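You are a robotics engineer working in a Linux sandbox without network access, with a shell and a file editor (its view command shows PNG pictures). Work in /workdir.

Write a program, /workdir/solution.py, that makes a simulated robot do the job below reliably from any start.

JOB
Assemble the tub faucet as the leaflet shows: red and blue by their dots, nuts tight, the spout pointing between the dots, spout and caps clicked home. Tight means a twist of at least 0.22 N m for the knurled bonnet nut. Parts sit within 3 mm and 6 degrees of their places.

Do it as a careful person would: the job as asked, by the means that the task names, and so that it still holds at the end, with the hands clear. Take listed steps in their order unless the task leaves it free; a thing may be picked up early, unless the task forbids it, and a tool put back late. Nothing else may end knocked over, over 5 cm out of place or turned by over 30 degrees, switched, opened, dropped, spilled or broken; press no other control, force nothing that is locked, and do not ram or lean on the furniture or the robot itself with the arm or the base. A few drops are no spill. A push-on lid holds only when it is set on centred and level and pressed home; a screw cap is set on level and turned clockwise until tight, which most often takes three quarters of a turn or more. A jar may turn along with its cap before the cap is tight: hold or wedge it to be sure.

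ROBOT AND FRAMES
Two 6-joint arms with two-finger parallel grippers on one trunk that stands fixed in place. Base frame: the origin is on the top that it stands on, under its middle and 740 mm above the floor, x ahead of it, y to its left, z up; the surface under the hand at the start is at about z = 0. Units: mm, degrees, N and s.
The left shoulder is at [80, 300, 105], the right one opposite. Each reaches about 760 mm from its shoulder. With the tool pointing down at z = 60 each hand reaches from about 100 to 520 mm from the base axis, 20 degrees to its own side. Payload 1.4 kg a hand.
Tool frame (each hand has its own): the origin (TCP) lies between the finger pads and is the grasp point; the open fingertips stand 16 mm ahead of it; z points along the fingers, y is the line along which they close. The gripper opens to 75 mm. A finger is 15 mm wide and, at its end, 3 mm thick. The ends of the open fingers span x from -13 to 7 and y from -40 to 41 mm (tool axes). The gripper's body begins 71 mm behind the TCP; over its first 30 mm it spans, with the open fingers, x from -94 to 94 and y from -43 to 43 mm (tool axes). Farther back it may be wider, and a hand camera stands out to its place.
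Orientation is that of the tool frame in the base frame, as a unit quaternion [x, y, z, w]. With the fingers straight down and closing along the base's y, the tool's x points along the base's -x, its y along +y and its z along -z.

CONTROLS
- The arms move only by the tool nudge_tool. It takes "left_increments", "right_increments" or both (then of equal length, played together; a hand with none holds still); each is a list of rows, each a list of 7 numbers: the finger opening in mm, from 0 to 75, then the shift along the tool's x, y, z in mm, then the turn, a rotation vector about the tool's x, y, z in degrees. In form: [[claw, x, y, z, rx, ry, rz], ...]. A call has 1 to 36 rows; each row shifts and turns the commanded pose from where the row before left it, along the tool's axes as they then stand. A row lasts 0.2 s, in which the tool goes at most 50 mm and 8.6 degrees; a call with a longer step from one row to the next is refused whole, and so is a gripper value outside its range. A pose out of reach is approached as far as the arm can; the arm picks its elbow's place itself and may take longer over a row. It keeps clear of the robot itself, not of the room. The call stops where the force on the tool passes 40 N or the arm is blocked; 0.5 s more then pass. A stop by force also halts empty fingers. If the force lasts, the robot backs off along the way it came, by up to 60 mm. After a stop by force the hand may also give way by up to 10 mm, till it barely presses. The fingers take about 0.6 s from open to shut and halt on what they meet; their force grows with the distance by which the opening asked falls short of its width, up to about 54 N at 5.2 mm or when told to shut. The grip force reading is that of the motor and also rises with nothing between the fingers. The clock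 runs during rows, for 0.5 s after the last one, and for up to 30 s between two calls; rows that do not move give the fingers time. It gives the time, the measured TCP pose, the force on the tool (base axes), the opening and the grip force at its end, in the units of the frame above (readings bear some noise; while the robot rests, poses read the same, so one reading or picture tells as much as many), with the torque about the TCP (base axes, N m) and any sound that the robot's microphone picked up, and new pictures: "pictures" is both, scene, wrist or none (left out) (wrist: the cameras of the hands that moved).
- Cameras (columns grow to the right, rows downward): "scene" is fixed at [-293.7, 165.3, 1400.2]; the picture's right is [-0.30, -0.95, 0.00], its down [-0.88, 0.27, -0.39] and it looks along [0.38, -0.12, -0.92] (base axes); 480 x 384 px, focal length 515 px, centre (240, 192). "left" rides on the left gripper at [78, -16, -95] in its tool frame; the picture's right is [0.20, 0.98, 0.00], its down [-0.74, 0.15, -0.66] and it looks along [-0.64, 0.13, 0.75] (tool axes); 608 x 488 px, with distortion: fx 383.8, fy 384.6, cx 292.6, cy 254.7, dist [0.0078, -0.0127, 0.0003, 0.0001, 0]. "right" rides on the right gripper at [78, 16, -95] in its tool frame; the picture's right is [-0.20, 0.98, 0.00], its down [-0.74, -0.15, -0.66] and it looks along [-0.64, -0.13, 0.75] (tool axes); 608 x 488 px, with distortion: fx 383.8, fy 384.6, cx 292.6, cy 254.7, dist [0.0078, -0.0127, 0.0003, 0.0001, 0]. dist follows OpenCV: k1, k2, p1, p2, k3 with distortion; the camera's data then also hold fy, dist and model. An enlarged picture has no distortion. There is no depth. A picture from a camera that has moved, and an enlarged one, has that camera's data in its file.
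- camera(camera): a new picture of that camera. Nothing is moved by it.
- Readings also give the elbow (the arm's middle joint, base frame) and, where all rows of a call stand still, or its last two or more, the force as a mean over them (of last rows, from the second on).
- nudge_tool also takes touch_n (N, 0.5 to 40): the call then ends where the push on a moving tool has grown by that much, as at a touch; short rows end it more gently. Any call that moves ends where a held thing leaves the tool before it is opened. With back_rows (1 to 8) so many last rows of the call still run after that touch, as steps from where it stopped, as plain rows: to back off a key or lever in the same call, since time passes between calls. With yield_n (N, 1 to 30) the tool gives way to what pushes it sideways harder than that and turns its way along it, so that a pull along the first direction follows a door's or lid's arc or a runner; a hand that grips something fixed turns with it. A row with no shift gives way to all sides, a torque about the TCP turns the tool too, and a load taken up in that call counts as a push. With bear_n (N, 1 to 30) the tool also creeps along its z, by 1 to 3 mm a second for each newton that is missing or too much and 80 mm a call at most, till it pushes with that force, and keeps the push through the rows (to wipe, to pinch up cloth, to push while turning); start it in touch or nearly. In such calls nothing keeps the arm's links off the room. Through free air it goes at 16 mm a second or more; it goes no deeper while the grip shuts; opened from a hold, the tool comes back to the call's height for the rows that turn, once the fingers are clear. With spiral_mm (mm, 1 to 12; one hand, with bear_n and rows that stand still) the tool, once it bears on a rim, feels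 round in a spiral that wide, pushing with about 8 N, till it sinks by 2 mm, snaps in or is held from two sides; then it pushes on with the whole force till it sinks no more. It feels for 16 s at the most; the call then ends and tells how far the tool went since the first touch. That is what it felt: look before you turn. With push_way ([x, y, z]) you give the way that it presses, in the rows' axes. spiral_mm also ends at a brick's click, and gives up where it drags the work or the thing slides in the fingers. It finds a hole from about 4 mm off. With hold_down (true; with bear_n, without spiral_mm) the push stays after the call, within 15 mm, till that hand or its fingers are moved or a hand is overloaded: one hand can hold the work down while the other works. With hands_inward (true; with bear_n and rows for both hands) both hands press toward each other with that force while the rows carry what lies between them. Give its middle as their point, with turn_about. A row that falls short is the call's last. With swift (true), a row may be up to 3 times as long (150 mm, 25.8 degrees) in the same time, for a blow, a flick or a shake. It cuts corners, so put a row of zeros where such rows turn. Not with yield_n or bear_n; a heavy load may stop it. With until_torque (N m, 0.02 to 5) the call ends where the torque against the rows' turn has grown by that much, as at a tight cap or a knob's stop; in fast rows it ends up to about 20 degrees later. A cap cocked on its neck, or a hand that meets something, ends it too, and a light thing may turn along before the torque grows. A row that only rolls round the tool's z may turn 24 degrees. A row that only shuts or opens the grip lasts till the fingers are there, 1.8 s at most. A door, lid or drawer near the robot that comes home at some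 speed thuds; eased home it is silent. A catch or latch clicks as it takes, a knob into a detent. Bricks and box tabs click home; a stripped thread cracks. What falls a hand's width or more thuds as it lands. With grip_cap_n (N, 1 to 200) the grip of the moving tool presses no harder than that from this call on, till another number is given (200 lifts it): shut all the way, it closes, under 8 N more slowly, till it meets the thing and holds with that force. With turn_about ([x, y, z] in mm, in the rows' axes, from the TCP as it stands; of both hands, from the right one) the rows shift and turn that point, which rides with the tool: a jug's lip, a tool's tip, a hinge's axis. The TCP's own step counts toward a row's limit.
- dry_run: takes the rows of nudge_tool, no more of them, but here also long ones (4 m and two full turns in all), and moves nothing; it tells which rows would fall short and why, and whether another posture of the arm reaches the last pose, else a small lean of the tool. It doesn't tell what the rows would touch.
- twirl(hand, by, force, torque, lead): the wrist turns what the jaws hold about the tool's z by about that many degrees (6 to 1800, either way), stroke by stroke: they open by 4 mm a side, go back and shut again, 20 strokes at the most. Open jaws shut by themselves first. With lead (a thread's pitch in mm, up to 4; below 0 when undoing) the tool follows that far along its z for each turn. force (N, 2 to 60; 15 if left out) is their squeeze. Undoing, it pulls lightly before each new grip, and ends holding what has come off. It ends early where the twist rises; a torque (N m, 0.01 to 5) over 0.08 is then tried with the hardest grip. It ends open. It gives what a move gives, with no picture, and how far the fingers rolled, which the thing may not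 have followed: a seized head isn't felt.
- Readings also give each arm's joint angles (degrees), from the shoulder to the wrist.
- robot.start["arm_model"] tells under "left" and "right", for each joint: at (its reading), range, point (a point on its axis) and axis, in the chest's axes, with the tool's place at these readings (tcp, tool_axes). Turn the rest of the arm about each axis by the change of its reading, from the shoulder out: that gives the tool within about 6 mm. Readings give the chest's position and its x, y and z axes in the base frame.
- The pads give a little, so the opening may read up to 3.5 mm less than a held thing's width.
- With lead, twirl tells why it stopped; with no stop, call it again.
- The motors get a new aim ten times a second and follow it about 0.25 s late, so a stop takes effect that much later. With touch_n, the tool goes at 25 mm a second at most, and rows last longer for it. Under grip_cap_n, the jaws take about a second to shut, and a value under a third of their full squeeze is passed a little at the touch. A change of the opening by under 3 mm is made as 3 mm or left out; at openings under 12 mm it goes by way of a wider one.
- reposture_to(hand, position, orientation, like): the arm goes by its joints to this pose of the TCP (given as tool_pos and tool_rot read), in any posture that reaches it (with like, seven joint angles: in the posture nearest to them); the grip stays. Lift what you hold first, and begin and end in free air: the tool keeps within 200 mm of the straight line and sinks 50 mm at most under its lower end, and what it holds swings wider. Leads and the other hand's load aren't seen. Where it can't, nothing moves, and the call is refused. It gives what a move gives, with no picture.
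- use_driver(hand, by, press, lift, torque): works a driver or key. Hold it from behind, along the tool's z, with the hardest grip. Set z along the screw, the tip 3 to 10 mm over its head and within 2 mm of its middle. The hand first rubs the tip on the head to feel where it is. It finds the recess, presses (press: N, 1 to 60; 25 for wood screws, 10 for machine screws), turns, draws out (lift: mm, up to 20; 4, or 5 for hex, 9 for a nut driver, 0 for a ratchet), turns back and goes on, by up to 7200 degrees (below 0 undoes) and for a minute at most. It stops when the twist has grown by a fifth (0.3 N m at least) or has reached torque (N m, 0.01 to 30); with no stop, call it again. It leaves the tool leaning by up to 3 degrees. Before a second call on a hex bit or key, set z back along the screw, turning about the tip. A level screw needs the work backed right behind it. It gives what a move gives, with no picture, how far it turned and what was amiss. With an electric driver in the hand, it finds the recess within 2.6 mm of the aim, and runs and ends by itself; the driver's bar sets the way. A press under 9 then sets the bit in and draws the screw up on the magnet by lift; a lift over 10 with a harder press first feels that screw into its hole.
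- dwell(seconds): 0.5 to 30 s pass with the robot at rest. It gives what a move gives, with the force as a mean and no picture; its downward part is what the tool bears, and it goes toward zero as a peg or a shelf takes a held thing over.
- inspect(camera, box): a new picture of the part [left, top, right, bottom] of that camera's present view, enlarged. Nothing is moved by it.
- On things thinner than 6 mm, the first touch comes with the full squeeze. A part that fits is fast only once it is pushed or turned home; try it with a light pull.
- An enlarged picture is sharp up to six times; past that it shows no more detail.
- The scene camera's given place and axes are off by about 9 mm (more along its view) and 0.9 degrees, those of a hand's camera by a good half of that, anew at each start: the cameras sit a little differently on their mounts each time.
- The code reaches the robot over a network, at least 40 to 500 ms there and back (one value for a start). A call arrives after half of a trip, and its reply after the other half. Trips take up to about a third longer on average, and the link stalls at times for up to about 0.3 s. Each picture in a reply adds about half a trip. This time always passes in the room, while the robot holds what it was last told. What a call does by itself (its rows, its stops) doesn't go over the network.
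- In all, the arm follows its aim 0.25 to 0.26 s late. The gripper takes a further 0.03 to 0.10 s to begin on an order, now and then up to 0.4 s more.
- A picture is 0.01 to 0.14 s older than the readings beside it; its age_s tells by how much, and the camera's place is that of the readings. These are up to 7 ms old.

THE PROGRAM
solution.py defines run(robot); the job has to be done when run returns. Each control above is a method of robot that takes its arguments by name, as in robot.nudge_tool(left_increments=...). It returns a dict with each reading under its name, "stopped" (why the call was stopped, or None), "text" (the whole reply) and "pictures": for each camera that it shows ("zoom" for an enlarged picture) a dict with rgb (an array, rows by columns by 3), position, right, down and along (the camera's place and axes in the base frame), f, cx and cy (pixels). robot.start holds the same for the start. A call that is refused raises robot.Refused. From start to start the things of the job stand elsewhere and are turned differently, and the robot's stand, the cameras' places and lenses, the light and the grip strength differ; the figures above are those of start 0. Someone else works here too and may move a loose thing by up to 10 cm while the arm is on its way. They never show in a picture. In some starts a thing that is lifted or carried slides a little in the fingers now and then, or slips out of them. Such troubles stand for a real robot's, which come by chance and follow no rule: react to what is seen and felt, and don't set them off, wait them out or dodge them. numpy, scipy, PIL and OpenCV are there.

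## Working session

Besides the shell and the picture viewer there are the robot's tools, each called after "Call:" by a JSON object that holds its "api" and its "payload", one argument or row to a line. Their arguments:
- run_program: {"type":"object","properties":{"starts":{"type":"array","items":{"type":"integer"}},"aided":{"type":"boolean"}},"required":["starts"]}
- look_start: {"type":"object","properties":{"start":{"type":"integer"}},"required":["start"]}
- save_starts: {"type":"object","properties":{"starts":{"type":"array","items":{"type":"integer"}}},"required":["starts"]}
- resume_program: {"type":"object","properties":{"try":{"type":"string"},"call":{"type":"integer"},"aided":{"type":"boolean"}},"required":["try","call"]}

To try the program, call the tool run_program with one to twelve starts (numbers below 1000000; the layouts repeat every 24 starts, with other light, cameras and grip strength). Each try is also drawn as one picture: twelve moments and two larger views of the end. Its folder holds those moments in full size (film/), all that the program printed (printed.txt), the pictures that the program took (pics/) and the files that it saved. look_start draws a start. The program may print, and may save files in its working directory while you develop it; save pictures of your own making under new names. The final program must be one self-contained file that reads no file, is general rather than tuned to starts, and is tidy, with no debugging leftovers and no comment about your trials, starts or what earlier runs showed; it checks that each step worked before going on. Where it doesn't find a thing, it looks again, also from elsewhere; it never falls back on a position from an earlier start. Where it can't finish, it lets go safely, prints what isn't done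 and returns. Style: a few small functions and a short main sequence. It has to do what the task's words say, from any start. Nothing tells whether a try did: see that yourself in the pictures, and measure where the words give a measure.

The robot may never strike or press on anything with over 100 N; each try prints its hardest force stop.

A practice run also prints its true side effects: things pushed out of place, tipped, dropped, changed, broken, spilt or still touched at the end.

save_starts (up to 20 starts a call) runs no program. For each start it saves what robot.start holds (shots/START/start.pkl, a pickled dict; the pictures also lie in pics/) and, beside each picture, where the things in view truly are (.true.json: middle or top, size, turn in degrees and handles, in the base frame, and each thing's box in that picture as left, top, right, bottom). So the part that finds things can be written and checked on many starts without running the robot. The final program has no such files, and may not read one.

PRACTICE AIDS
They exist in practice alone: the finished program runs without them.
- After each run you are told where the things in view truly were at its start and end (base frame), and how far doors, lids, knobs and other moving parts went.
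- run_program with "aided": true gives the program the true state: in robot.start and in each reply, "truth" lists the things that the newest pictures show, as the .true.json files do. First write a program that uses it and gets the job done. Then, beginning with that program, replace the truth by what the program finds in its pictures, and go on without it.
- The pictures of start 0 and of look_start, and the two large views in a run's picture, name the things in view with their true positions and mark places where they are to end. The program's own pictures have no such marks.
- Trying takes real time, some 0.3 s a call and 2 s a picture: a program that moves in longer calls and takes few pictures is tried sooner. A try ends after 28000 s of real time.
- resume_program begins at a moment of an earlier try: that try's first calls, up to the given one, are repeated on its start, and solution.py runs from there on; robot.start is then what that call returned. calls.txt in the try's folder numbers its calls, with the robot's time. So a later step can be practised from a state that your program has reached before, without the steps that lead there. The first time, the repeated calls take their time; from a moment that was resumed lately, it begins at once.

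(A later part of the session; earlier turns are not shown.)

```bash
cd /workdir && cat src/70_job.py src/80_main.py dev.py exp_spout.py
```

```text
# ---------------------------------------------------------------- putting the parts on

# For each part: the height of its seat and of its peg's top, and how deep in the part the peg meets its hole.
FITS = {"cartridge": (50, RIM, 0), "nut": (62, 131, 17), "cover": (DECK, 131, 38), "knob": (87, 131, 0), "cap": (123, 131, 0),
        "flange": (DECK, POST_TOP, 0), "spout": (57, POST_TOP, 0), "button": (169, 177.5, 0)}
TIGHT, SLIDING, CLICKING = ("cartridge", "knob"), ("nut", "cover", "flange"), ("cap", "spout", "button")
TRIES = ((0, 0), (2.5, 0), (-2.5, 0), (0, 2.5), (0, -2.5), (5, 0), (-5, 0), (3, 3), (-3, -3), (3, -3), (-3, 3))
ASIDE = np.vstack([np.zeros(3)] + [far * HEADINGS[::2, :3, 0] for far in (10, 20, 32, 45)])


def rise_to(thing):
    """How far above its seat a part is brought."""
    low, top, _ = FITS[thing.kind]
    return top - low + 16.0


def goal_of(bench, thing):
    low = FITS[thing.kind][0]
    if thing.kind == "button":
        return bench.spout.pose @ shift((*PIN, low - FITS["spout"][0]))
    return bench.plate.pose @ shift((bench.valves[thing.colour], 0, low) if thing.colour else (*POST, low))


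def peg_of(thing):
    """The edges of what a part goes on, in the frame of the part's goal."""
    def above(kind, lowest):
        shape = SHAPES[kind] + np.r_[0, 0, FITS[kind][0], np.zeros(11)]
        return shape[shape[:, 2] > lowest]

    if thing.kind == "button":
        shape = above("spout", 163) - np.r_[PIN, np.zeros(12)]
        shape = shape[norm(shape[:, :2], axis=1) < 8]
    elif thing.kind in ("flange", "spout"):
        shape = post((0, 0))
    elif thing.kind == "cartridge":
        shape = valve((0, 0))
    else:
        shape = above("cartridge", {"nut": RIM, "cover": 80, "knob": 87, "cap": 123}[thing.kind])
    return shape - np.r_[0, 0, FITS[thing.kind][0], np.zeros(11)]


def lookout(bench, arm, seat, peg):
    """The tool pose over a seat from which the camera sees the top of the peg past the held part."""
    (view,), thing = see_round(arm), arm.held
    poses = shift(ASIDE + rise_to(thing) * UP) @ seat @ inv(thing.hold)
    top = apply(seat, peg[peg[:, 2] > peg[:, 2].max() - 12, :3][::5])
    hidden = 1 - view.shows(view.project(apply(view.tcp @ inv(poses), np.vstack([top + 5 * UP, top])))).mean(1)
    costs = effort(arm, shift(-8 * UP) @ poses, 8, gap_for(thing), bench.blocks()) / 4 + norm(ASIDE, axis=1) / 10 + 25 * hidden
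    return poses[costs.argmin()]


def hover(bench, arm, seat, peg):
    """Holds the part over its peg; returns pictures that show both."""
    thing = arm.held
    for _ in range(3):
        before = thing.hold
        go(bench, arm, shift(rise_to(thing) * UP) @ seat @ inv(before) if arm.holds_spout() else lookout(bench, arm, seat, peg))
        views = see_hold(bench, arm)
        if norm(step_between(before, thing.hold)[3:]) < 5:
            break
    return views


def sight(bench, arm, seat):
    """Returns the held part's seat as pictures of its peg show it; from one picture, the peg's height is taken as known."""
    thing, peg, found = arm.held, peg_of(arm.held), []
    views, wobble = hover(bench, arm, seat, peg), 2.5 * (thing.kind == "nut")
    for x, y in ((0, 0), (4, 0), (-4, 0), (0, 4), (0, -4)):
        freedom = (2, 2, 2 if len(views) > 1 else 0.7, wobble, wobble, 0)
        pose, agreement = fit(peg, shift((x, y, 0)) @ seat, views, freedom, (4, 2.5, 1.5, 1, 0.7))
        found.append((rating(agreement) + 0.07 * (x == y == 0), pose))
    rated, seen = best(found)
    if rated < 0.2 and sum(outline(peg, seat, view)[3].sum() for view in views) > 15 and not thing.doubted:
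        thing.doubted = bench.doubt = True
        raise Trouble(f"the peg for the {thing.name} is not seen")
    top = (0, 0, FITS[thing.kind][1] - FITS[thing.kind][0])
    return shift((apply(seen, top) - apply(seat, top)) * [1, 1, len(views) > 1] * (rated > 0.25)) @ seat


def height_over(arm, seat):
    return (arm.tcp() @ arm.held.hold)[2, 3] - seat[2, 3]


def depth_in(arm, seat):
    """How far the held part is on its peg; what the hand gives under its push is left out."""
    low, top, hollow = FITS[arm.held.kind]
    return top - low - hollow - height_over(arm, seat) - 0.12 * arm.force


def is_beside(arm, seat):
    """True if the held part's mouth is too far off the peg's axis to be on it."""
    return not is_near(arm.tcp() @ arm.held.hold @ shift(FITS[arm.held.kind][2] * UP), seat, 7)


def enter(bench, arm, seat):
    """Tries to bring the held part onto its peg; True if it is well on it."""
    thing, (low, top, hollow) = arm.held, FITS[arm.held.kind]
    mouth, entry = apply(thing.hold, (0, 0, hollow)), top - low - hollow
    forces = (7, 12, 17, 22, 27) if thing.kind in TIGHT else (7,) if np.isfinite(leverage(thing, inv(thing.hold))) else ()

    def at(height):
        return shift(height * UP) @ seat @ inv(thing.hold)

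    if height_over(arm, seat) > entry + 7:
        glide(arm, at(height_over(arm, seat)))
    glide(arm, at(entry + 5))
    trim(arm, at(entry + 3.5), mouth, 1.5)
    for depth in (1, 6) if forces else (1, 6, 8, 10):
        creep(arm, at(entry - depth), mouth)
    for force in forces:
        if depth_in(arm, seat) > 3.5 or thing.clicked or (force > 7 and depth_in(arm, seat) < 1):
            break
        bear(arm, at(height_over(arm, seat) - 1.5), mouth, -force * UP)
    if arm.force > 14 and not thing.clicked:
        bear(arm, at(height_over(arm, seat)), mouth, -6 * UP)
    if arm.holds_spout() and depth_in(arm, seat) > 3.5 and not thing.clicked:
        see_hold(bench, arm)
    return thing.clicked or depth_in(arm, seat) > 3.5 and not is_beside(arm, seat)


def thread(bench, arm, seat):
    """Brings the held part onto its peg, feeling round for it if need be; returns the seat that it has found."""
    thing, seat = arm.held, sight(bench, arm, seat)
    ahead = unit((arm.tcp() @ arm.mount - seat)[:3, 3] * [1, 1, 0])
    for forth, aside in TRIES:
        tried = shift(forth * ahead + aside * np.cross(UP, ahead)) @ seat
        if enter(bench, arm, tried):
            return tried
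        glide(arm, shift((depth_in(arm, tried) + 9) * UP) @ arm.tcp())
        see_hold(bench, arm)
    bench.doubt = True
    raise Trouble(f"the {thing.name} does not go onto its peg")


def push_home(arm, seat):
    """Pushes the held part down its peg, ever harder where it sticks, till it clicks or stands firm on its seat."""
    thing, force, firm = arm.held, 6.0, 0
    mouth, pose = apply(thing.hold, (0, 0, FITS[thing.kind][2])), seat @ inv(thing.hold)
    way = unit(seat[:3, 3] - apply(pose, (2, 0, 6))) if thing.kind == "spout" else -UP
    if thing.kind in SLIDING:
        glide(arm, pose, 4)
    if thing.kind == "spout":
        glide(arm, shift(min(5, height_over(arm, seat)) * UP) @ pose, 4)
        trim(arm, shift(height_over(arm, seat) * UP) @ pose, mouth)
    for _ in range(40):
        before = height_over(arm, seat)
        bear(arm, shift((before - 1.5) * UP) @ pose, mouth, force * way)
        height = height_over(arm, seat)
        firm += height < 2.5 and thing.kind not in CLICKING
        if thing.clicked or firm and (thing.kind in SLIDING or firm > 2 or height < -3):
            return
        stuck = firm or before - height < 1.0
        hardest = stuck and (arm.force > 34 or force > 50)
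        if hardest and abs(height) < 5 and thing.kind not in CLICKING:
            return
        if hardest or is_beside(arm, seat) or height < -8:
            break
        force += 4.5 * bool(stuck)
    raise Trouble(f"the {thing.name} does not go home")


def on_peg(thing, goal, views):
    """How well the views show a part on its peg, and how far above its seat."""
    found = []
    for height in (0, 4, 8, 13, 20, 28, 36):
        pose, agreement = fit(thing.shape, shift(height * UP) @ goal, views, (2, 2, 1.5, 0, 0, 0), (3, 2, 1.5, 1))
        found.append((rating(agreement) + 0.06 * (height == 0), pose[2, 3] - goal[2, 3]))
    return best(found)


def find_on_peg(bench, thing, goal):
    """Looks from the side whether a part has stayed on its peg."""
    thing.pose = thing.last if thing.pose is None else thing.pose
    rated, height = on_peg(thing, goal, look_at(bench, apply(goal, (0, 0, thing.height / 2)), 3, 230, 50))
    thing.pose, thing.mounted = shift(height * UP) @ goal, True
    if rated < 0.2:
        thing.lose(goal)


def put_on(bench, thing):
    """Puts a part on its peg and pushes it home; one that is on but not home is gripped anew."""
    goal, held = goal_of(bench, thing), any(arm.held for arm in bench.arms)
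    if thing.clicked:
        return
    if thing.mounted or thing.kind in KINDS and thing.pose is None and not held and thing.last is not None and is_near(thing.last, goal):
        find_on_peg(bench, thing, goal)
    again, seat = thing.mounted, goal
    if again and thing.kind not in CLICKING and thing.pose[2, 3] < goal[2, 3] + 2.2:
        return
    if again:
        arm, way, _ = choose(bench, thing, goal)
        take(bench, arm, thing, way)
    else:
        arm, seat = fetch(bench, thing, goal)
        seat = thread(bench, arm, seat)
    if not thing.clicked:
        push_home(arm, seat)
    if not thing.clicked:
        check_hold(arm)
    thing.mounted = True
    let_go(arm, goal)
    if not thing.clicked and not again:
        rated, height = on_peg(thing, goal, [look(arm)])
        if rated < 0.2 or height > 3.5:
            raise Trouble(f"the {thing.name} is not seen on its seat")


def stroke_for(bench, nut):
    """The arm and the tool poses, in clockwise order and 5 degrees apart, of the longest turn that the nut can be given."""
    (poses, costs), found = grips(nut), []
    for arm in bench.arms:
        free = effort(arm, nut.pose @ poses, 12, gap_for(nut), bench.blocks()) < 11
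        for row, first in zip(*np.nonzero(free & ~np.roll(free, -1, 1))):
            count = min(15, free[row, (first - np.arange(len(HEADINGS))) % len(HEADINGS)].argmin())
            found.append((count - 3 * costs[row], arm, nut.pose @ spin(2, -np.arange(0, 12 * count - 11, 5.0)) @ poses[row, first]))
    if not found:
        raise Trouble(f"no hand can turn the {nut.name}")
    return best(found)[1:]


def screw(arm, nut, poses):
    """Grips the nut and turns it through these poses; returns how far it went if it came to a stop, else None."""
    trim(arm, poses[0], apply(inv(poses[0]) @ nut.pose, (0, 0, HOLDS["nut"][1])), 1.0, 2)
    grip(arm, 0.0)
    if not is_gripped(arm, nut):
        raise Trouble(f"the fingers have missed the {nut.name}")
    for first in range(1, len(poses), 3):
        follow(arm, arm.joints_for(poses[first:first + 3]))
        nut.turned += 5 * len(poses[first:first + 3])
        if abs(arm.torque) > 0.32:
            return 5 * first


def tighten(bench, nut):
    """Turns a nut stroke by stroke, till it also stands against a fresh grip."""
    (arm, stroke), stopped = stroke_for(bench, nut), False
    arm.opening = gap_for(nut)
    go(bench, arm, shift(12 * UP) @ stroke[0])
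    glide(arm, stroke[0])
    while nut.turned < 2500:
        poses = shift(-min(nut.turned / 270, 4) * UP) @ stroke
        stop = screw(arm, nut, poses)
        relax(arm)
        grip(arm, gap_for(nut))
        if stopped and stop is not None and stop < 30:
            return glide(arm, shift(15 * UP) @ arm.tcp())
        stopped = stop is not None
        reached = norm(step_between(poses, arm.tcp())[:, 3:], axis=1).argmin()
        follow(arm, arm.joints_for(poses[reached::-1]))
    raise Trouble(f"the {nut.name} does not get tight")
# ---------------------------------------------------------------- the job


def back_off(bench, arm):
    """After a trouble: leaves a part that is on its peg there, and lifts the hand and what else it holds clear."""
    arm.resync()
    thing, rise = arm.held, 30.0
    if thing and not thing.clicked and not is_gripped(arm, thing):
        thing.lose(arm.tcp() @ thing.hold)
        arm.held = None
    if arm.held:
        goal = goal_of(bench, thing)
        over = (arm.tcp() @ thing.hold - goal)[:3, 3]
        if thing.clicked or thing.kind != "spout" and norm(over[:2]) < 10 and depth_in(arm, goal) > 3.5:
            thing.mounted = True
            return let_go(arm, shift(max(over[2], 0) * (not thing.clicked) * UP) @ goal)
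        thing.mounted, rise = False, rise_to(thing) - over[2] if norm(over[:2]) < 25 else rise
    elif arm.opening == 0:
        grip(arm, float(np.clip(arm.width + 20, 40, 75)))
    if rise > 0 and clearance(arm, arm.q[None], hand_balls(arm.hand, arm.opening), bench.blocks(), 40.0)[0] < 35:
        glide(arm, shift(rise * UP) @ arm.tcp())


def attempt(bench, step, *things):
    """Tries a step till it has worked; False if it won't."""
    for count in range(7):
        try:
            if bench.doubt or count == 3 and step is not find_things:
                find_plate_again(bench)
            step(bench, *things)
            return True
        except (Trouble, bench.robot.Refused) as trouble:
            print("trouble:", trouble)
        for arm in bench.arms:
            with contextlib.suppress(Trouble, bench.robot.Refused):
                back_off(bench, arm)
    return False


def retire(bench):
    """Sets down what a hand still holds, and takes both hands clear."""
    for arm in bench.arms:
        if arm.held:
            set_down(bench, arm, None)
    for arm in sorted(bench.arms, key=lambda arm: arm.tcp()[2, 3]):
        park(bench, arm)


def run(robot):
    bench = Bench(robot)
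    steps = [("find the parts", find_things)]
    for thing in bench.parts:
        steps.append((f"put the {thing.name} on", put_on, thing))
        steps += [(f"tighten the {thing.name}", tighten, thing)] * (thing.kind == "nut")
    while steps and attempt(bench, *steps[0][1:]):
        steps.pop(0)
    attempt(bench, retire)
    print("Not done: " + ", ".join(step[0] for step in steps) if steps else "The faucet is assembled.")
import pickle,time,os,traceback,resource,builtins
np.set_printoptions(precision=1,suppress=True,linewidth=200)
def log(*a): builtins.print(*a,file=open('log.txt','a'))
def print(*a): log('##',*a);builtins.print(*a) if 'rouble' not in str(a[0]) else None
class Spy:
    def __init__(s,r): s.r=r;s.start=r.start;s.Refused=r.Refused;s.n=0;s.truth={};s.now=[];s.t=0;s.see(r.start)
    def see(s,o):
        s.t=o.get('time',s.t)
        if o.get('truth'): s.now=o['truth']
        for t in o.get('truth') or []: s.truth[(t['name'],tuple(t['centre']))]=t
    def __getattr__(s,k):
        def f(**kw):
            try: o=getattr(s.r,k)(**kw)
            except s.Refused as e: log('   ! REFUSED',s.n,k,e);raise
            s.n+=1;s.see(o)
            odd=[l for l in o['text'].split('\n') if not l.startswith(('stops so far','left_','right_','time','chest','taken','left joints','right joints')) and 'every row is in' not in l]
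            if odd: log('   !',s.n,k,str(odd)[:260])
            return o
        return f
KIND={'valve cartridge':'cartridge','valve cover':'cover','crystal knob':'knob','spout flange':'flange','knurled bonnet nut':'nut','index cap':'cap','diverter button':'button','arched spout':'spout','spout holder':'holder','faucet deck plate':'plate'}
def state(a,tag,want=None):
    r=a.reply;T=a.tcp();P=T@a.held.hold if a.held else T
    log(f'  [{a.robot.n}] {tag}',P[:3,3],'' if want is None else f'miss {P[:3,3]-want[:3,3]}','F',r[a.hand+'_wrist_force'],r[a.hand+'_wrist_torque'][2],'w',a.width)
def near_truth(rb,kind,p,pool=None):
    c=[t for t in (pool or rb.now) if KIND.get(t['name'])==kind]
    if not c: return None
    t=min(c,key=lambda t:norm(np.array(t['centre'])-p));return t['centre'],t['foot_top_z'],t['tilt'],t['yaw']
def tilt_of(P): return round(float(np.degrees(np.arccos(np.clip(P[2,2],-1,1)))),1)
def yaw_of(P): return round(float(np.degrees(np.arctan2(P[1,0],P[0,0]))),1)
def plain(o): return {k:v for k,v in vars(o).items() if k not in('robot','other','held','reply','shape')}
def save(b,tag):
    rb=b.robot
    pickle.dump((rb.n,b.calibration.guess,[plain(a) for a in b.arms],[plain(t) for t in b.things],{k:getattr(b,k) for k in('fixed','table','valves','eyes','doubt')},[a.held and b.things.index(a.held) for a in b.arms]),open(f'{tag}.pkl','wb'));log('SAVED',tag,rb.n,'t',rb.t,'cpu',round(time.process_time()),'MB',resource.getrusage(0).ru_maxrss//1024)
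def restore(rb,f):
    start=rb.start;rb.start=pickle.load(open('/workdir/shots/0/start.pkl','rb'));b=Bench(rb);rb.start=start
    rb.n,b.calibration.guess,A,T,D,H=pickle.load(open(f,'rb'));vars(b).update(D)
    for o,d in zip(b.arms+b.things,A+T): vars(o).update(d)
    for a,h in zip(b.arms,H): a.held=None if h is None else b.things[h]
    return b
def after(name):
    def deco(g):
        f=globals()[name]
        def w(*a,**k):
            r=f(*a,**k);g(r,*a,**k);return r
        globals()[name]=w
    return deco
def keep(tag,v,a,**k):
    d={x:y for x,y in vars(v).items() if x not in('arm','rgb','room','hues')};d['png']=cv2.imencode('.jpg',v.rgb,[1,97,cv2.IMWRITE_JPEG_SAMPLING_FACTOR,cv2.IMWRITE_JPEG_SAMPLING_FACTOR_444])[1];d.update(k);d['tint']=a.tint;d['truth']=a.robot.now
    os.makedirs('views',exist_ok=True);pickle.dump(d,open(f'views/{a.robot.n:04d}_{tag}.pkl','wb'))
def centre_of(th,P): return apply(P,(0,-57.5,60) if th.kind=='spout' else (0,0,getattr(th,'height',0)/2))
@after('see_hold')
def _(r,b,a):
    P=a.tcp()@a.held.hold;c=centre_of(a.held,P);t=near_truth(a.robot,a.held.kind,c)
    for k,v in enumerate(r): keep(f'hold{k or ""}_'+a.held.kind,v,v.arm,part=P,kind=a.held.kind)
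    log(f'  [{a.robot.n}] inhand {a.held.rated:.2f}',c,'tilt',tilt_of(P),'tcp in part',inv(a.held.hold)[2,3].round(1),'w',a.width,'' if t is None else f'err {c-t[0]} true tilt {t[2]}'+(f' yaw {yaw_of(P)} {t[3]}' if a.holds_spout() else ''))
@after('choose')
def _(r,b,th,goal): log(' plan',th.name,r[0].hand,'lean',np.degrees(np.arctan2(-r[1][2,0],-r[1][2,2])).round(),'at',th.pose[:3,3],'relay',None if r[2] is None else (r[2][:2,3],yaw_of(inv(goal)@r[2])))
@after('sight')
def _(r,b,a,seat): log('  sight',r[:3,3],'moved',(r-seat)[:2,3],'aside',((a.tcp()@a.held.hold)-seat)[:2,3],'rated',np.round(FITTED[-5:],2).tolist())
FITTED=[]
@after('fit')
def _(r,*a,**k): FITTED.append(rating(r[1]));del FITTED[:-5]
@after('enter')
def _(r,b,a,seat): state(a,f'enter {r} depth {depth_in(a,seat):.1f}',seat)
@after('bear')
def _(r,a,pose,pt,push): state(a,f'bear {norm(push):.0f}',pose@a.held.hold if a.held else pose)
@after('let_go')
def _(r,a,pose):
    v=look(a);th=[t for t in BENCH.things if t.pose is pose][0];keep('left_'+th.kind,v,a,part=pose,kind=th.kind)
    log('  left',th.kind,centre_of(th,pose),yaw_of(pose),'truth',near_truth(a.robot,th.kind,centre_of(th,pose)))
@after('stroke_for')
def _(r,*a): log(' stroke',r[0].hand,'lean',180-tilt_of(r[1][0]),'span',5*len(r[1])-5)
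@after('screw')
def _(r,a,nut,poses): log(f'  [{a.robot.n}] screw',r,nut.turned,'torque',a.torque,'most',max(TORQUES[:-1],default=0),'F',round(a.force),'w',a.width);TORQUES.clear()
TORQUES=[]
@after('follow')
def _(r,a,*x,**k):
    if a.opening==0 and not a.held: TORQUES.append(abs(a.torque))
_confirm=confirm
def confirm(b,th,v):
    old=th.pose;keep('rest_'+th.kind,v,v.arm,part=old,kind=th.kind)
    try: _confirm(b,th,v)
    finally:
        r,p=settle(th,old if th.pose is None else th.pose,[v]);p=p if th.pose is None else th.pose;c=centre_of(th,p);t=near_truth(b.robot,th.kind,c)
        log(f'  [{b.robot.n}] settle {r:.2f} moved',(p-old)[:3,3],yaw_of(inv(old)@p),'' if t is None else f'err {c-t[0]} yaw {yaw_of(p)} {t[3]}')
@after('on_peg')
def _(r,th,goal,V): log('  on_peg',len(V),np.round(r,2).tolist())
@after('search_spout')
def _(r,b): log('  spout NONE',b.spout.rated) if b.spout.pose is None else log('  on_post',round(b.spout.rated,2),centre_of(b.spout,b.spout.pose),yaw_of(b.spout.pose),tilt_of(b.spout.pose),near_truth(b.robot,'spout',centre_of(b.spout,b.spout.pose)))
def show(b,things):
    out=''
    for th in things:
        if th.pose is None: out+=f'{th.kind[:3]} NONE ';continue
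        c=centre_of(th,th.pose);t=near_truth(b.robot,th.kind,c,list(b.robot.truth.values()))
        out+=f'{th.kind[:3]} {th.rated:.2f}'+('' if t is None else f'/{norm((c-t[0])[:2]):.0f}')+' '
    log(' found',out.replace(' 0.',' .'))
@after('find_all')
def _(r,b,v): show(b,b.things)
@after('search')
def _(r,b,th): show(b,[th])
@after('look_at')
def _(r,b,place,*a,**kw):
    log(f'  [{b.robot.n}] looked at',place,[v.arm.hand[0]+str(round(norm(v.eye-place))) for v in r])
    for k,v in enumerate(r): keep(f'look{k}',v,v.arm)
_attempt=attempt
def attempt(b,step,*things):
    global BENCH;BENCH=b;tag='_'.join([step.__name__]+[t.name.replace(' ','_') for t in things]);log('STEP',tag);TORQUES.clear()
    r=_attempt(b,step,*things);save(b,tag)
    if step is find_things: b.calibration.views.clear();b.calibration.marks.clear();b.calibration.matches.clear()
    return r
_run=run
def run(robot):
    try: _run(Spy(robot))
    except Exception: log(traceback.format_exc());builtins.print('CRASH',traceback.format_exc()[-300:])
@after('lift')
def _(r,a):
    if a.holds_spout():
        a.robot.camera(camera='scene');P=a.tcp()@a.held.hold
        log('  lifted',centre_of(a.held,P),yaw_of(P),tilt_of(P),'w',a.width,near_truth(a.robot,'spout',P[:3,3]),near_truth(a.robot,'holder',P[:3,3]))
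def _run(robot):
    b=Bench(robot);attempt(b,find_things)
    b.fixed+=[drum(b.plate.pose@shift((x,0,0)),25,137) for x in(-VALVE,VALVE)]
    ok=attempt(b,put_on,b.parts[-3]) and attempt(b,put_on,b.spout) and attempt(b,put_on,b.parts[-1]);attempt(b,retire);print('ok',ok)
```

```bash
cd /workdir && cat src/25_shapes.py src/35_find.py
```

```text
# ---------------------------------------------------------------- shapes, and fitting them to pictures

DECK, RIM, POST_TOP, BOARD = 46.0, 66.0, 86.0, 20.0  # heights: plate, valve body, post, spout holder
VALVE, DOTS = 115.0, -42.0  # how far the valves lie to each side of the plate's middle, and their dots behind it
POST, PIN = (0.0, 12.0), (0.0, -69.7)  # on the plate, on the spout
ARCH_MIDDLE, ARCH_RADIUS, ARCH_END = (0.0, -68.7, 34.9), 69.4, 154.0
SEAT = (0.0, 57.5, BOARD)  # the spout's place on its holder


def mesh(grid, crease=30.0):
    """The edges of a surface made of stacked loops, without the first and the last loop.

    A row holds an edge's middle, its span, the normals on both sides, and whether it is convex and sharp."""
    after = np.roll(grid, -1, 1)
    normals = unit(np.cross(after[1:] - grid[:-1], grid[1:] - after[:-1]))
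    centres = (grid[1:] + grid[:-1] + after[1:] + after[:-1]) / 4
    loops = (grid[1:-1], after[1:-1], normals[:-1], normals[1:], centres[1:])
    seams = (grid[1:-2], grid[2:-1], np.roll(normals, 1, 1)[1:-1], normals[1:-1], centres[1:-1])
    a, b, first, second, beyond = [np.concatenate(pair).reshape(-1, 3) for pair in zip(loops, seams)]
    convex = (first * (beyond - a)).sum(1) < 1e-6
    sharp = (first * second).sum(1) < np.cos(np.radians(crease))
    return np.c_[(a + b) / 2, b - a, first, second, convex, sharp]


def lathe(profile, at=(0, 0), sides=32, crease=30.0):
    """A turned body from its (radius, height) profile."""
    profile = np.array(profile, float)
    rows = [np.linspace(a, b, int(abs(b[1] - a[1]) / 3) + 2)[1:] for a, b in zip(profile[1:-2], profile[2:-1])]
    radius, height = np.vstack([profile[:2], *rows, profile[-1]]).T[..., None]
    angle = np.linspace(0, 2 * np.pi, sides, endpoint=False)
    return mesh(np.stack([at[0] + radius * np.cos(angle), at[1] + radius * np.sin(angle), height + 0 * angle], -1), crease)


def slab(length, width, top):
    """The far edges of a board's top."""
    corners = np.array([[1, 1], [-1, 1], [-1, -1], [1, -1], [1, 1]]) * [length / 2, width / 2]
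    loop = np.vstack([np.linspace(a, b, 20, endpoint=False) for a, b in zip(corners, corners[1:])])
    return mesh(np.array([np.insert(loop * size, 2, z, 1) for size, z in ((1, top - 5), (1, top), (0.5, top))]), 100.0)


def ribbon(bend):
    """Half the width and half the thickness of the spout's arch at this angle (radians) from its socket."""
    return 20.0 - 5.9 * np.exp(-2 * abs(bend)), 6.3 + 3.9 * np.exp(-1.7 * abs(bend))


def arch():
    bends = np.r_[np.linspace(2, ARCH_END, 40), ARCH_END]
    bend, around = np.meshgrid(np.radians(bends), np.linspace(0, 2 * np.pi, 32, endpoint=False), indexing="ij")
    boxy = (np.cos(around) ** 4 + np.sin(around) ** 4) ** -0.25 * np.r_[np.ones(40), 0.5][:, None]
    across, radius = ribbon(bend)[0] * boxy * np.cos(around), ARCH_RADIUS + ribbon(bend)[1] * boxy * np.sin(around)
    return mesh(np.stack([across, radius * np.cos(bend), radius * np.sin(bend)], -1) + ARCH_MIDDLE, 60.0)


def behind_arch(points, eye):
    """True for the spout's points that its arch hides from an eye."""
    x, y, z = np.moveaxis(points[:, None] + unit(eye - points)[:, None] * np.arange(4, 130, 4)[:, None] - ARCH_MIDDLE, -1, 0)
    bend = np.arctan2(z, y)
    inside = (x / ribbon(bend)[0]) ** 4 + ((np.hypot(y, z) - ARCH_RADIUS) / ribbon(bend)[1]) ** 4 < 0.7
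    return (inside & (bend > 0) & (bend < np.radians(ARCH_END))).any(1)


def valve(at):
    return lathe([(9, DECK), (15.6, DECK), (15.6, RIM - 1), (14.6, RIM), (12.5, RIM), (11.5, RIM - 1), (11.5, DECK)], at, 24)


def post(at):
    return lathe([(5, DECK), (10, DECK), (10, POST_TOP - 2.5), (7.5, POST_TOP), (1, POST_TOP)], at)


def ring(radius, at, z):
    return lathe([(radius, z - 1), (radius, z), (1, z)], at, 20)


SHAPES = {
    "cartridge": lathe([(1, 0), (11, 0), (11, 25), (4, 25), (4, 79.5), (2.8, 81), (1, 81)], sides=24),
    "nut": lathe([(9, 0), (19.7, 0), (19.7, 21), (18.6, 22), (5.2, 22), (5.2, 15)]),
    "cover": lathe([(9, 0), (26, 0), (26, 2), (24.5, 6), (24.5, 36), (21.9, 39.7), (5, 41), (5, 35)], crease=28.0),
    "knob": lathe([(9, 0), (13.5, 0), (20, 6), (22.5, 15), (22.5, 22), (19, 30), (10.2, 36), (5, 36)], crease=100.0),
    "cap": lathe([(1, 0), (9, 0), (9, 11), (7, 13), (4, 13.8), (1, 14)], sides=24, crease=40.0),
    "flange": lathe([(12, 0), (27, 0), (27, 7.6), (23, 11), (10.9, 11), (10.9, 5)], crease=45.0),
    "button": lathe([(1, 0), (8.5, 0), (8.5, 14), (6.5, 16), (4, 16.8), (1, 17)], sides=24, crease=40.0),
    "spout": np.vstack([lathe([(9, 0), (20, 0), (20, 34.4), (18, 36.4), (9, 36.4)]), arch(),
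                        lathe([(7.5, 108), (7.5, 110), (7.5, 111.6), (3, 111.6), (3, 119.6), (2, 120.6), (1, 120.6)], PIN, 48)]),
    "holder": np.vstack([slab(190, 175, BOARD)] + [ring(12, (x, 7.5), BOARD) for x in (-70, 70)]),
    "plate": np.vstack([slab(360, 110, DECK), post(POST)]
                       + [part for x in (-VALVE, VALVE) for part in (valve((x, 0)), ring(7.5, (x, DOTS), DECK))]),
}
SHAPES["holder"] = np.vstack([SHAPES["holder"], SHAPES["spout"] + np.r_[SEAT, np.zeros(11)]])
TONES = np.array([[0.4, 0.5, 0.1], [2.0, -2.0, 0.0], [-0.7, -0.7, 1.4]], np.float32) / 6  # brightness and two hues


def outline(shape, pose, view):
    """The edges that a view shows of a shape: their middles, their pixels, normals there, and weights."""
    toward = apply(inv(pose), view.eye) - shape[:, :3]
    first, second = (toward * shape[:, 6:9]).sum(1) > 0, (toward * shape[:, 9:12]).sum(1) > 0
    shown = shape[((first != second) & (shape[:, 12] > 0)) | (first & second & (shape[:, 13] > 0))]
    if shape is SHAPES["spout"]:
        shown = shown[~behind_arch(shown[:, :3], apply(inv(pose), view.eye))]
    pixels, ends = [view.project(apply(pose, shown[:, :3] + k * shown[:, 3:6])) for k in (0, 0.1)]
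    keep = view.shows(pixels) & (norm(ends - pixels, axis=1) > 0.03)
    along = (ends - pixels)[keep]
    return shown[keep, :3], pixels[keep], unit(along[:, ::-1] * [1, -1]), np.minimum(norm(along, axis=1) * 2.5, 1.0)


def edges_near(view, pixels, normals, reach):
    """How far along each normal the likeliest edge lies (pixels), and how clear it is (0 to 1)."""
    steps = np.arange(-int(reach) - 3, int(reach) + 4)
    line = pixels[:, None] + normals[:, None] * steps[:, None]
    sideways = (normals[:, ::-1] * [1, -1])[:, None]
    colours = sum(view.sample(line + side * sideways) for side in (-1, 0, 1)) / 3
    tones = np.sqrt(colours + 10) @ TONES.T
    slope = norm(tones[:, 2:] - tones[:, :-2], axis=2)
    before, here, after = slope[:, :-2], slope[:, 1:-1], slope[:, 2:]
    clear = (here >= before) * (here > after) * here ** 2 / (here ** 2 + 0.15 ** 2)
    peak = np.arange(len(pixels)), (clear * here ** 0.25 * np.exp(-(steps[2:-2] / reach) ** 2)).argmax(1)
    between = (after - before)[peak] / np.maximum(2 * (2 * here - before - after)[peak], 1e-4)
    return steps[2:-2][peak[1]] + np.clip(between, -0.5, 0.5), clear[peak]


def fit(shape, pose, views, freedom, reaches=(6.0, 4.0, 2.5, 1.5, 1.0, 1.0), frame=None):
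    """Shifts and turns a shape onto the edges in the views; returns its pose and how well each view agrees.

    freedom tells by how much (mm, degrees) it may be off along and about the axes of frame; reaches are in mm."""
    frame = pose if frame is None else frame
    tie, free = inv(frame) @ pose, np.flatnonzero(freedom)
    stiff = np.diag(np.array(freedom, float)[free] ** -2.0)
    step, agreement = np.zeros(6), np.zeros((len(views), 2))
    for reach in reaches:
        pose = frame @ twist(step) @ tie
        nudged = np.array([frame @ twist(step + 0.1 * np.eye(6)[k]) @ tie for k in free])
        normal, pull = stiff.copy(), -stiff @ step[free]
        for k, view in enumerate(views):
            points, pixels, normals, weights = outline(shape, pose, view)
            if len(points) < 6:
                agreement[k] = 0
                continue
            span = max(1.5, reach * view.lens[0, 0] / norm(apply(pose, points.mean(0)) - view.eye))
            offsets, clear = edges_near(view, pixels, normals, span)
            slopes = ((view.project(apply(nudged, points)) - pixels) * normals).sum(-1) / 0.1
            agreeing = weights * clear / (1 + (1.5 * offsets / span) ** 2) ** 2
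            agreement[k] = agreeing.sum(), weights.sum()
            trust = agreeing * min(1.0, 60 / weights.sum()) / (0.5 * span) ** 2
            normal += slopes * trust @ slopes.T
            pull += slopes * trust @ offsets
        step[free] += np.linalg.solve(normal, pull)
    return frame @ twist(step) @ tie, agreement


def rating(agreement):
    return agreement[:, 0].sum() / (agreement[:, 1].sum() + 5)
# ---------------------------------------------------------------- finding the things

CELL = 3.0
TABLE = np.stack(np.meshgrid(np.arange(-30, 900, CELL), np.arange(-810, 810, CELL), indexing="ij"), -1)
HUES = ("green", "red", "blue", "warm", "grey", "dark")
CHROME = ("grey", "dark", "warm")
# For each round part: its radius, its height, the height at which it is looked for, and its hues.
KINDS = {"cartridge": (11, 81, 18, ()), "nut": (20, 22, 18, ("warm",)), "cover": (26, 41, 39, CHROME),
         "knob": (22.5, 36, 18, ("grey",)), "cap": (9, 14, 9, ()), "flange": (27, 11, 9, CHROME),
         "button": (8.5, 17, 9, ("dark",))}
BOARDS = {"plate": (360, 110, DECK), "holder": (190, 175, BOARD)}
LEAFLET = (420, 60, 310)


class Thing:
    """A thing of the job. Its pose is that of the middle of its underside, and None while it is held or lost."""

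    def __init__(self, kind, colour=None):
        self.kind, self.colour, self.shape = kind, colour, SHAPES[kind]
        self.name = f"{colour} {kind}" if colour else kind
        self.pose, self.hold, self.last, self.rated = None, None, None, 0.0
        self.mounted, self.clicked, self.doubted, self.turned = False, False, False, 0.0
        if kind in KINDS:
            self.radius, self.height, self.level, hues_of_kind = KINDS[kind]
            self.hues = hues_of_kind or (colour,)

    def lose(self, pose):
        self.pose, self.mounted, self.last = None, False, pose


def middle(pose):
    return apply(pose, (0, 0, 10))


def is_near(pose, goal, reach=40.0):
    return norm((pose - goal)[:2, 3]) < reach


def around(place, reach):
    return norm(TABLE - place[:2], axis=-1) < reach


def best(entries):
    return max(entries, key=lambda entry: entry[0])


def tints(rgb):
    """Redness, blueness and brightness, as logarithms."""
    logs = np.log(np.asarray(rgb, np.float32) + 6)
    return logs - logs[..., 1:2] * np.float32([1, 0, 1])


def table_tint(views):
    """The commonest colour at the table's height."""
    spots = np.insert(TABLE[40:200:6, 100:440:6], 2, 0.0, -1)
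    seen = np.vstack([tints(view.sample(pixels)[view.shows(pixels)]) for view in views for pixels in [view.project(spots)]])
    tint = np.median(seen, 0)
    for reach in (0.3, 0.15, 0.08):
        tint = np.median(seen[norm((seen - tint)[:, ::2], axis=1) < reach], 0)
    return tint


def hues(view):
    """For each pixel, the number of its hue, counted from 1; 0 where the hand is."""
    red, bright, blue = np.moveaxis(tints(cv2.GaussianBlur(view.rgb, (0, 0), 0.7)) - view.arm.tint, -1, 0)
    tests = [~view.room, (red > 0.75) & (blue > -0.25), (blue > 0.55) & (red < 0.15), (blue < -0.22) | (red - blue > 0.22),
             (red + blue > 0.16) & (bright < -0.45), red + blue > 0.16]
    return np.select(tests, [0, 2, 3, 4, 6, 5], 1).astype(np.uint8)


def hue_shares(views, height):
    """For each cell of a level plane, the share of the views that see each hue there."""
    votes = np.zeros((len(HUES) + 1,) + TABLE.shape[:2], np.float32)
    for view in views:
        cells = np.array([[0, CELL, TABLE[0, 0, 0]], [CELL, 0, TABLE[0, 0, 1]], [0, 0, height], [0, 0, 1]])
        warp = view.lens @ (inv(view.pose) @ cells)[:3]
        seen = cv2.warpPerspective(view.hues, warp, TABLE.shape[1::-1], flags=cv2.INTER_NEAREST | cv2.WARP_INVERSE_MAP)
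        depth = warp[2, 0] * np.arange(TABLE.shape[1]) + warp[2, 1] * np.arange(TABLE.shape[0])[:, None] + warp[2, 2]
        weight = (depth > 50) * (300 / np.maximum(depth, 200)) ** 2
        for hue in range(1, len(votes)):
            votes[hue] += weight * (seen == hue)
    return dict(zip(HUES, votes[1:] / (votes.sum(0) + 0.05)))


def nearest_views(views, place, count=7):
    showing = [view for view in views if view.shows(view.project(place))]
    return sorted(showing, key=lambda view: norm(view.eye - place))[:count]


def hue_match(thing, pose, views):
    """The share of the part's surface that has the right hue in the views."""
    shape, right, seen = thing.shape[::3], 0, 3
    if thing.hues == CHROME:
        shape = shape[shape[:, 2] > thing.height - 4]
    allowed = np.tile(np.isin(("hand",) + HUES, thing.hues), (len(shape), 1))
    if thing.kind == "cartridge":
        allowed[shape[:, 2] > 26] = np.isin(("hand",) + HUES, "warm")
    for view in views:
        pixels = view.project(apply(pose, shape[:, :3]))
        facing = (unit(apply(inv(pose), view.eye) - shape[:, :3]) * shape[:, 9:12]).sum(1) > 0.3
        shown = np.flatnonzero(facing & view.shows(pixels))
        column, row = pixels[shown].round().astype(int).T
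        right, seen = right + allowed[shown, view.hues[row, column]].sum(), seen + len(shown)
    return right / seen


def peaks(score, count, least):
    spots = np.argwhere((score == ndimage.maximum_filter(score, 9)) & (score > least))
    return sorted(map(tuple, spots), key=lambda spot: -score[spot])[:count]


def contrast(inner, outer, inside, outside):
    """How much of one map lies inside a stencil, times how much of another lies around it."""
    means = [cv2.filter2D(share, -1, np.float32(area / area.sum())) for share, area in ((inner, inside), (outer, outside))]
    return means[0] * means[1]


def stencil(reach):
    steps = np.arange(-int(reach / CELL), int(reach / CELL) + 1) * CELL
    return np.stack(np.meshgrid(steps, steps, indexing="ij"), -1)


def lying(thing, place, heading):
    """The pose of a part on its side, with the middle of its thick end at this place."""
    return shift((*place[:2], thing.radius)) @ spin(2, heading) @ spin(1, 90) @ shift((0, 0, -min(thing.height, 25) / 2))


def settle(thing, pose, views, reaches=(6.0, 4.0, 2.5, 1.5, 1.0), freedom=None):
    """Fits a thing that is at rest; returns how well it fits the better half of the views, and its pose."""
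    turns, ratings = thing.kind not in KINDS or pose[2, 2] < 0.5, []
    pose, _ = fit(thing.shape, pose, views, freedom or (6, 6, 0.8, 0, 0, 4 * turns), reaches, shift(middle(pose)))
    for view in views:
        seen, agreement = fit(thing.shape, pose, [view], (1.5, 1.5, 0, 0, 0, 0), (2.5, 1.5, 1.0), view.pose)
        ratings.append(rating(agreement) * (hue_match(thing, seen, [view]) if thing.kind in KINDS else 1))
    return np.mean(sorted(ratings + [0.0])[(len(ratings) + 1) // 2:]), pose


def sightings(thing, shares, views, allowed):
    """The places where a round part may be, each as (how well it fits, pose)."""
    share = sum(shares[hue] for hue in thing.hues)
    far = norm(stencil(thing.radius + 14), axis=-1)
    score = contrast(share, shares["green"] + 0.3 * (1 - share), far < thing.radius - 2, far > thing.radius + 3)
    found = []
    for spot in peaks(score * allowed, 7, 0.2):
        poses, near = [shift((*TABLE[spot], 0))], nearest_views(views, np.r_[TABLE[spot], thing.level])
        if thing.kind == "cartridge":
            sideways = [lying(thing, TABLE[spot], heading) for heading in range(0, 360, 8)]
            poses.append(max(sideways, key=lambda pose: hue_match(thing, pose, near[:4])))
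        found += [settle(thing, pose, near) for pose in poses]
    return found


def find_board(thing, views, allowed):
    """The pose of the plate or of the spout's holder: a warm rectangle with the table around it."""
    size, found = BOARDS[thing.kind], []
    cells, shares = stencil(norm(size[:2]) / 2 + 20), hue_shares(views, size[2])
    warm = shares["warm"] * allowed
    for heading in range(0, 180, 5):
        beyond = (abs(cells @ spin(2, heading)[:2, :2]) - np.array(size[:2]) / 2).max(-1)
        score = contrast(warm, 1 - 0.7 * warm - 0.3 * shares["grey"], beyond < 0, abs(beyond - 10) < 8)
        found.append((score.max(), heading, TABLE[np.unravel_index(score.argmax(), score.shape)]))
    _, heading, place = best(found)
    near = nearest_views(views, np.r_[place, 30], 10)
    poses = [shift((*place, 0)) @ spin(2, heading + turn) for turn in range(0, 360, 180 if thing.kind == "plate" else 90)]
    return best([settle(thing, pose, near, (12, 9, 6, 4, 2.5, 1.5, 1.0)) for pose in poses])


def dot_redness(plate, views):
    """How much redder than blue the plate's two dots are."""
    redness = []
    for dot in apply(plate, [(x, DOTS, DECK) for x in (-VALVE, VALVE)]):
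        seen = np.array([tints(view.sample(view.project([[dot]])))[0, 0] - view.arm.tint for view in nearest_views(views, dot)])
        redness.append(np.median(seen[:, 0] - seen[:, 2]) if len(seen) else 0.0)
    return redness


def table_top(views):
    """The cells that lie on the table."""
    patches = ndimage.label(hue_shares(views, 0)["green"] > 0.6)[0]
    cells = np.argwhere(np.bincount(patches[patches > 0])[patches] > 3000)
    return cv2.fillConvexPoly(np.zeros(TABLE.shape[:2], np.uint8), cv2.convexHull(cells[:, ::-1].astype(np.int32)), 1) > 0


def leaflet_pose(spots):
    """The foot of the leaflet's face and how wide it may be, from the plane that most raised spots lie in."""
    high = spots[spots[:, 2] > DECK + 15]
    a, b, c = high[np.random.default_rng(0).integers(len(high), size=(3, 300))]
    normals = unit(np.cross(b - a, c - a) + 1e-9)
    sheet = high[max(abs(((high - a[:, None]) * normals[:, None]).sum(-1)) < 4, key=np.sum)]
    normal = np.linalg.svd(sheet - sheet.mean(0), full_matrices=False)[2][2]
    normal *= np.sign(normal[2])
    face = shift(sheet.mean(0)) @ spin(2, np.degrees(np.arctan2(normal[0], -normal[1]))) @ spin(0, -np.degrees(np.arcsin(normal[2])))
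    first, last = np.sort(apply(inv(face), sheet)[:, 0])[[2, -3]]
    return face @ shift(((first + last) / 2, 0, -face[2, 3] / face[2, 2])), max(2 * LEAFLET[0] - (last - first), LEAFLET[0])
```

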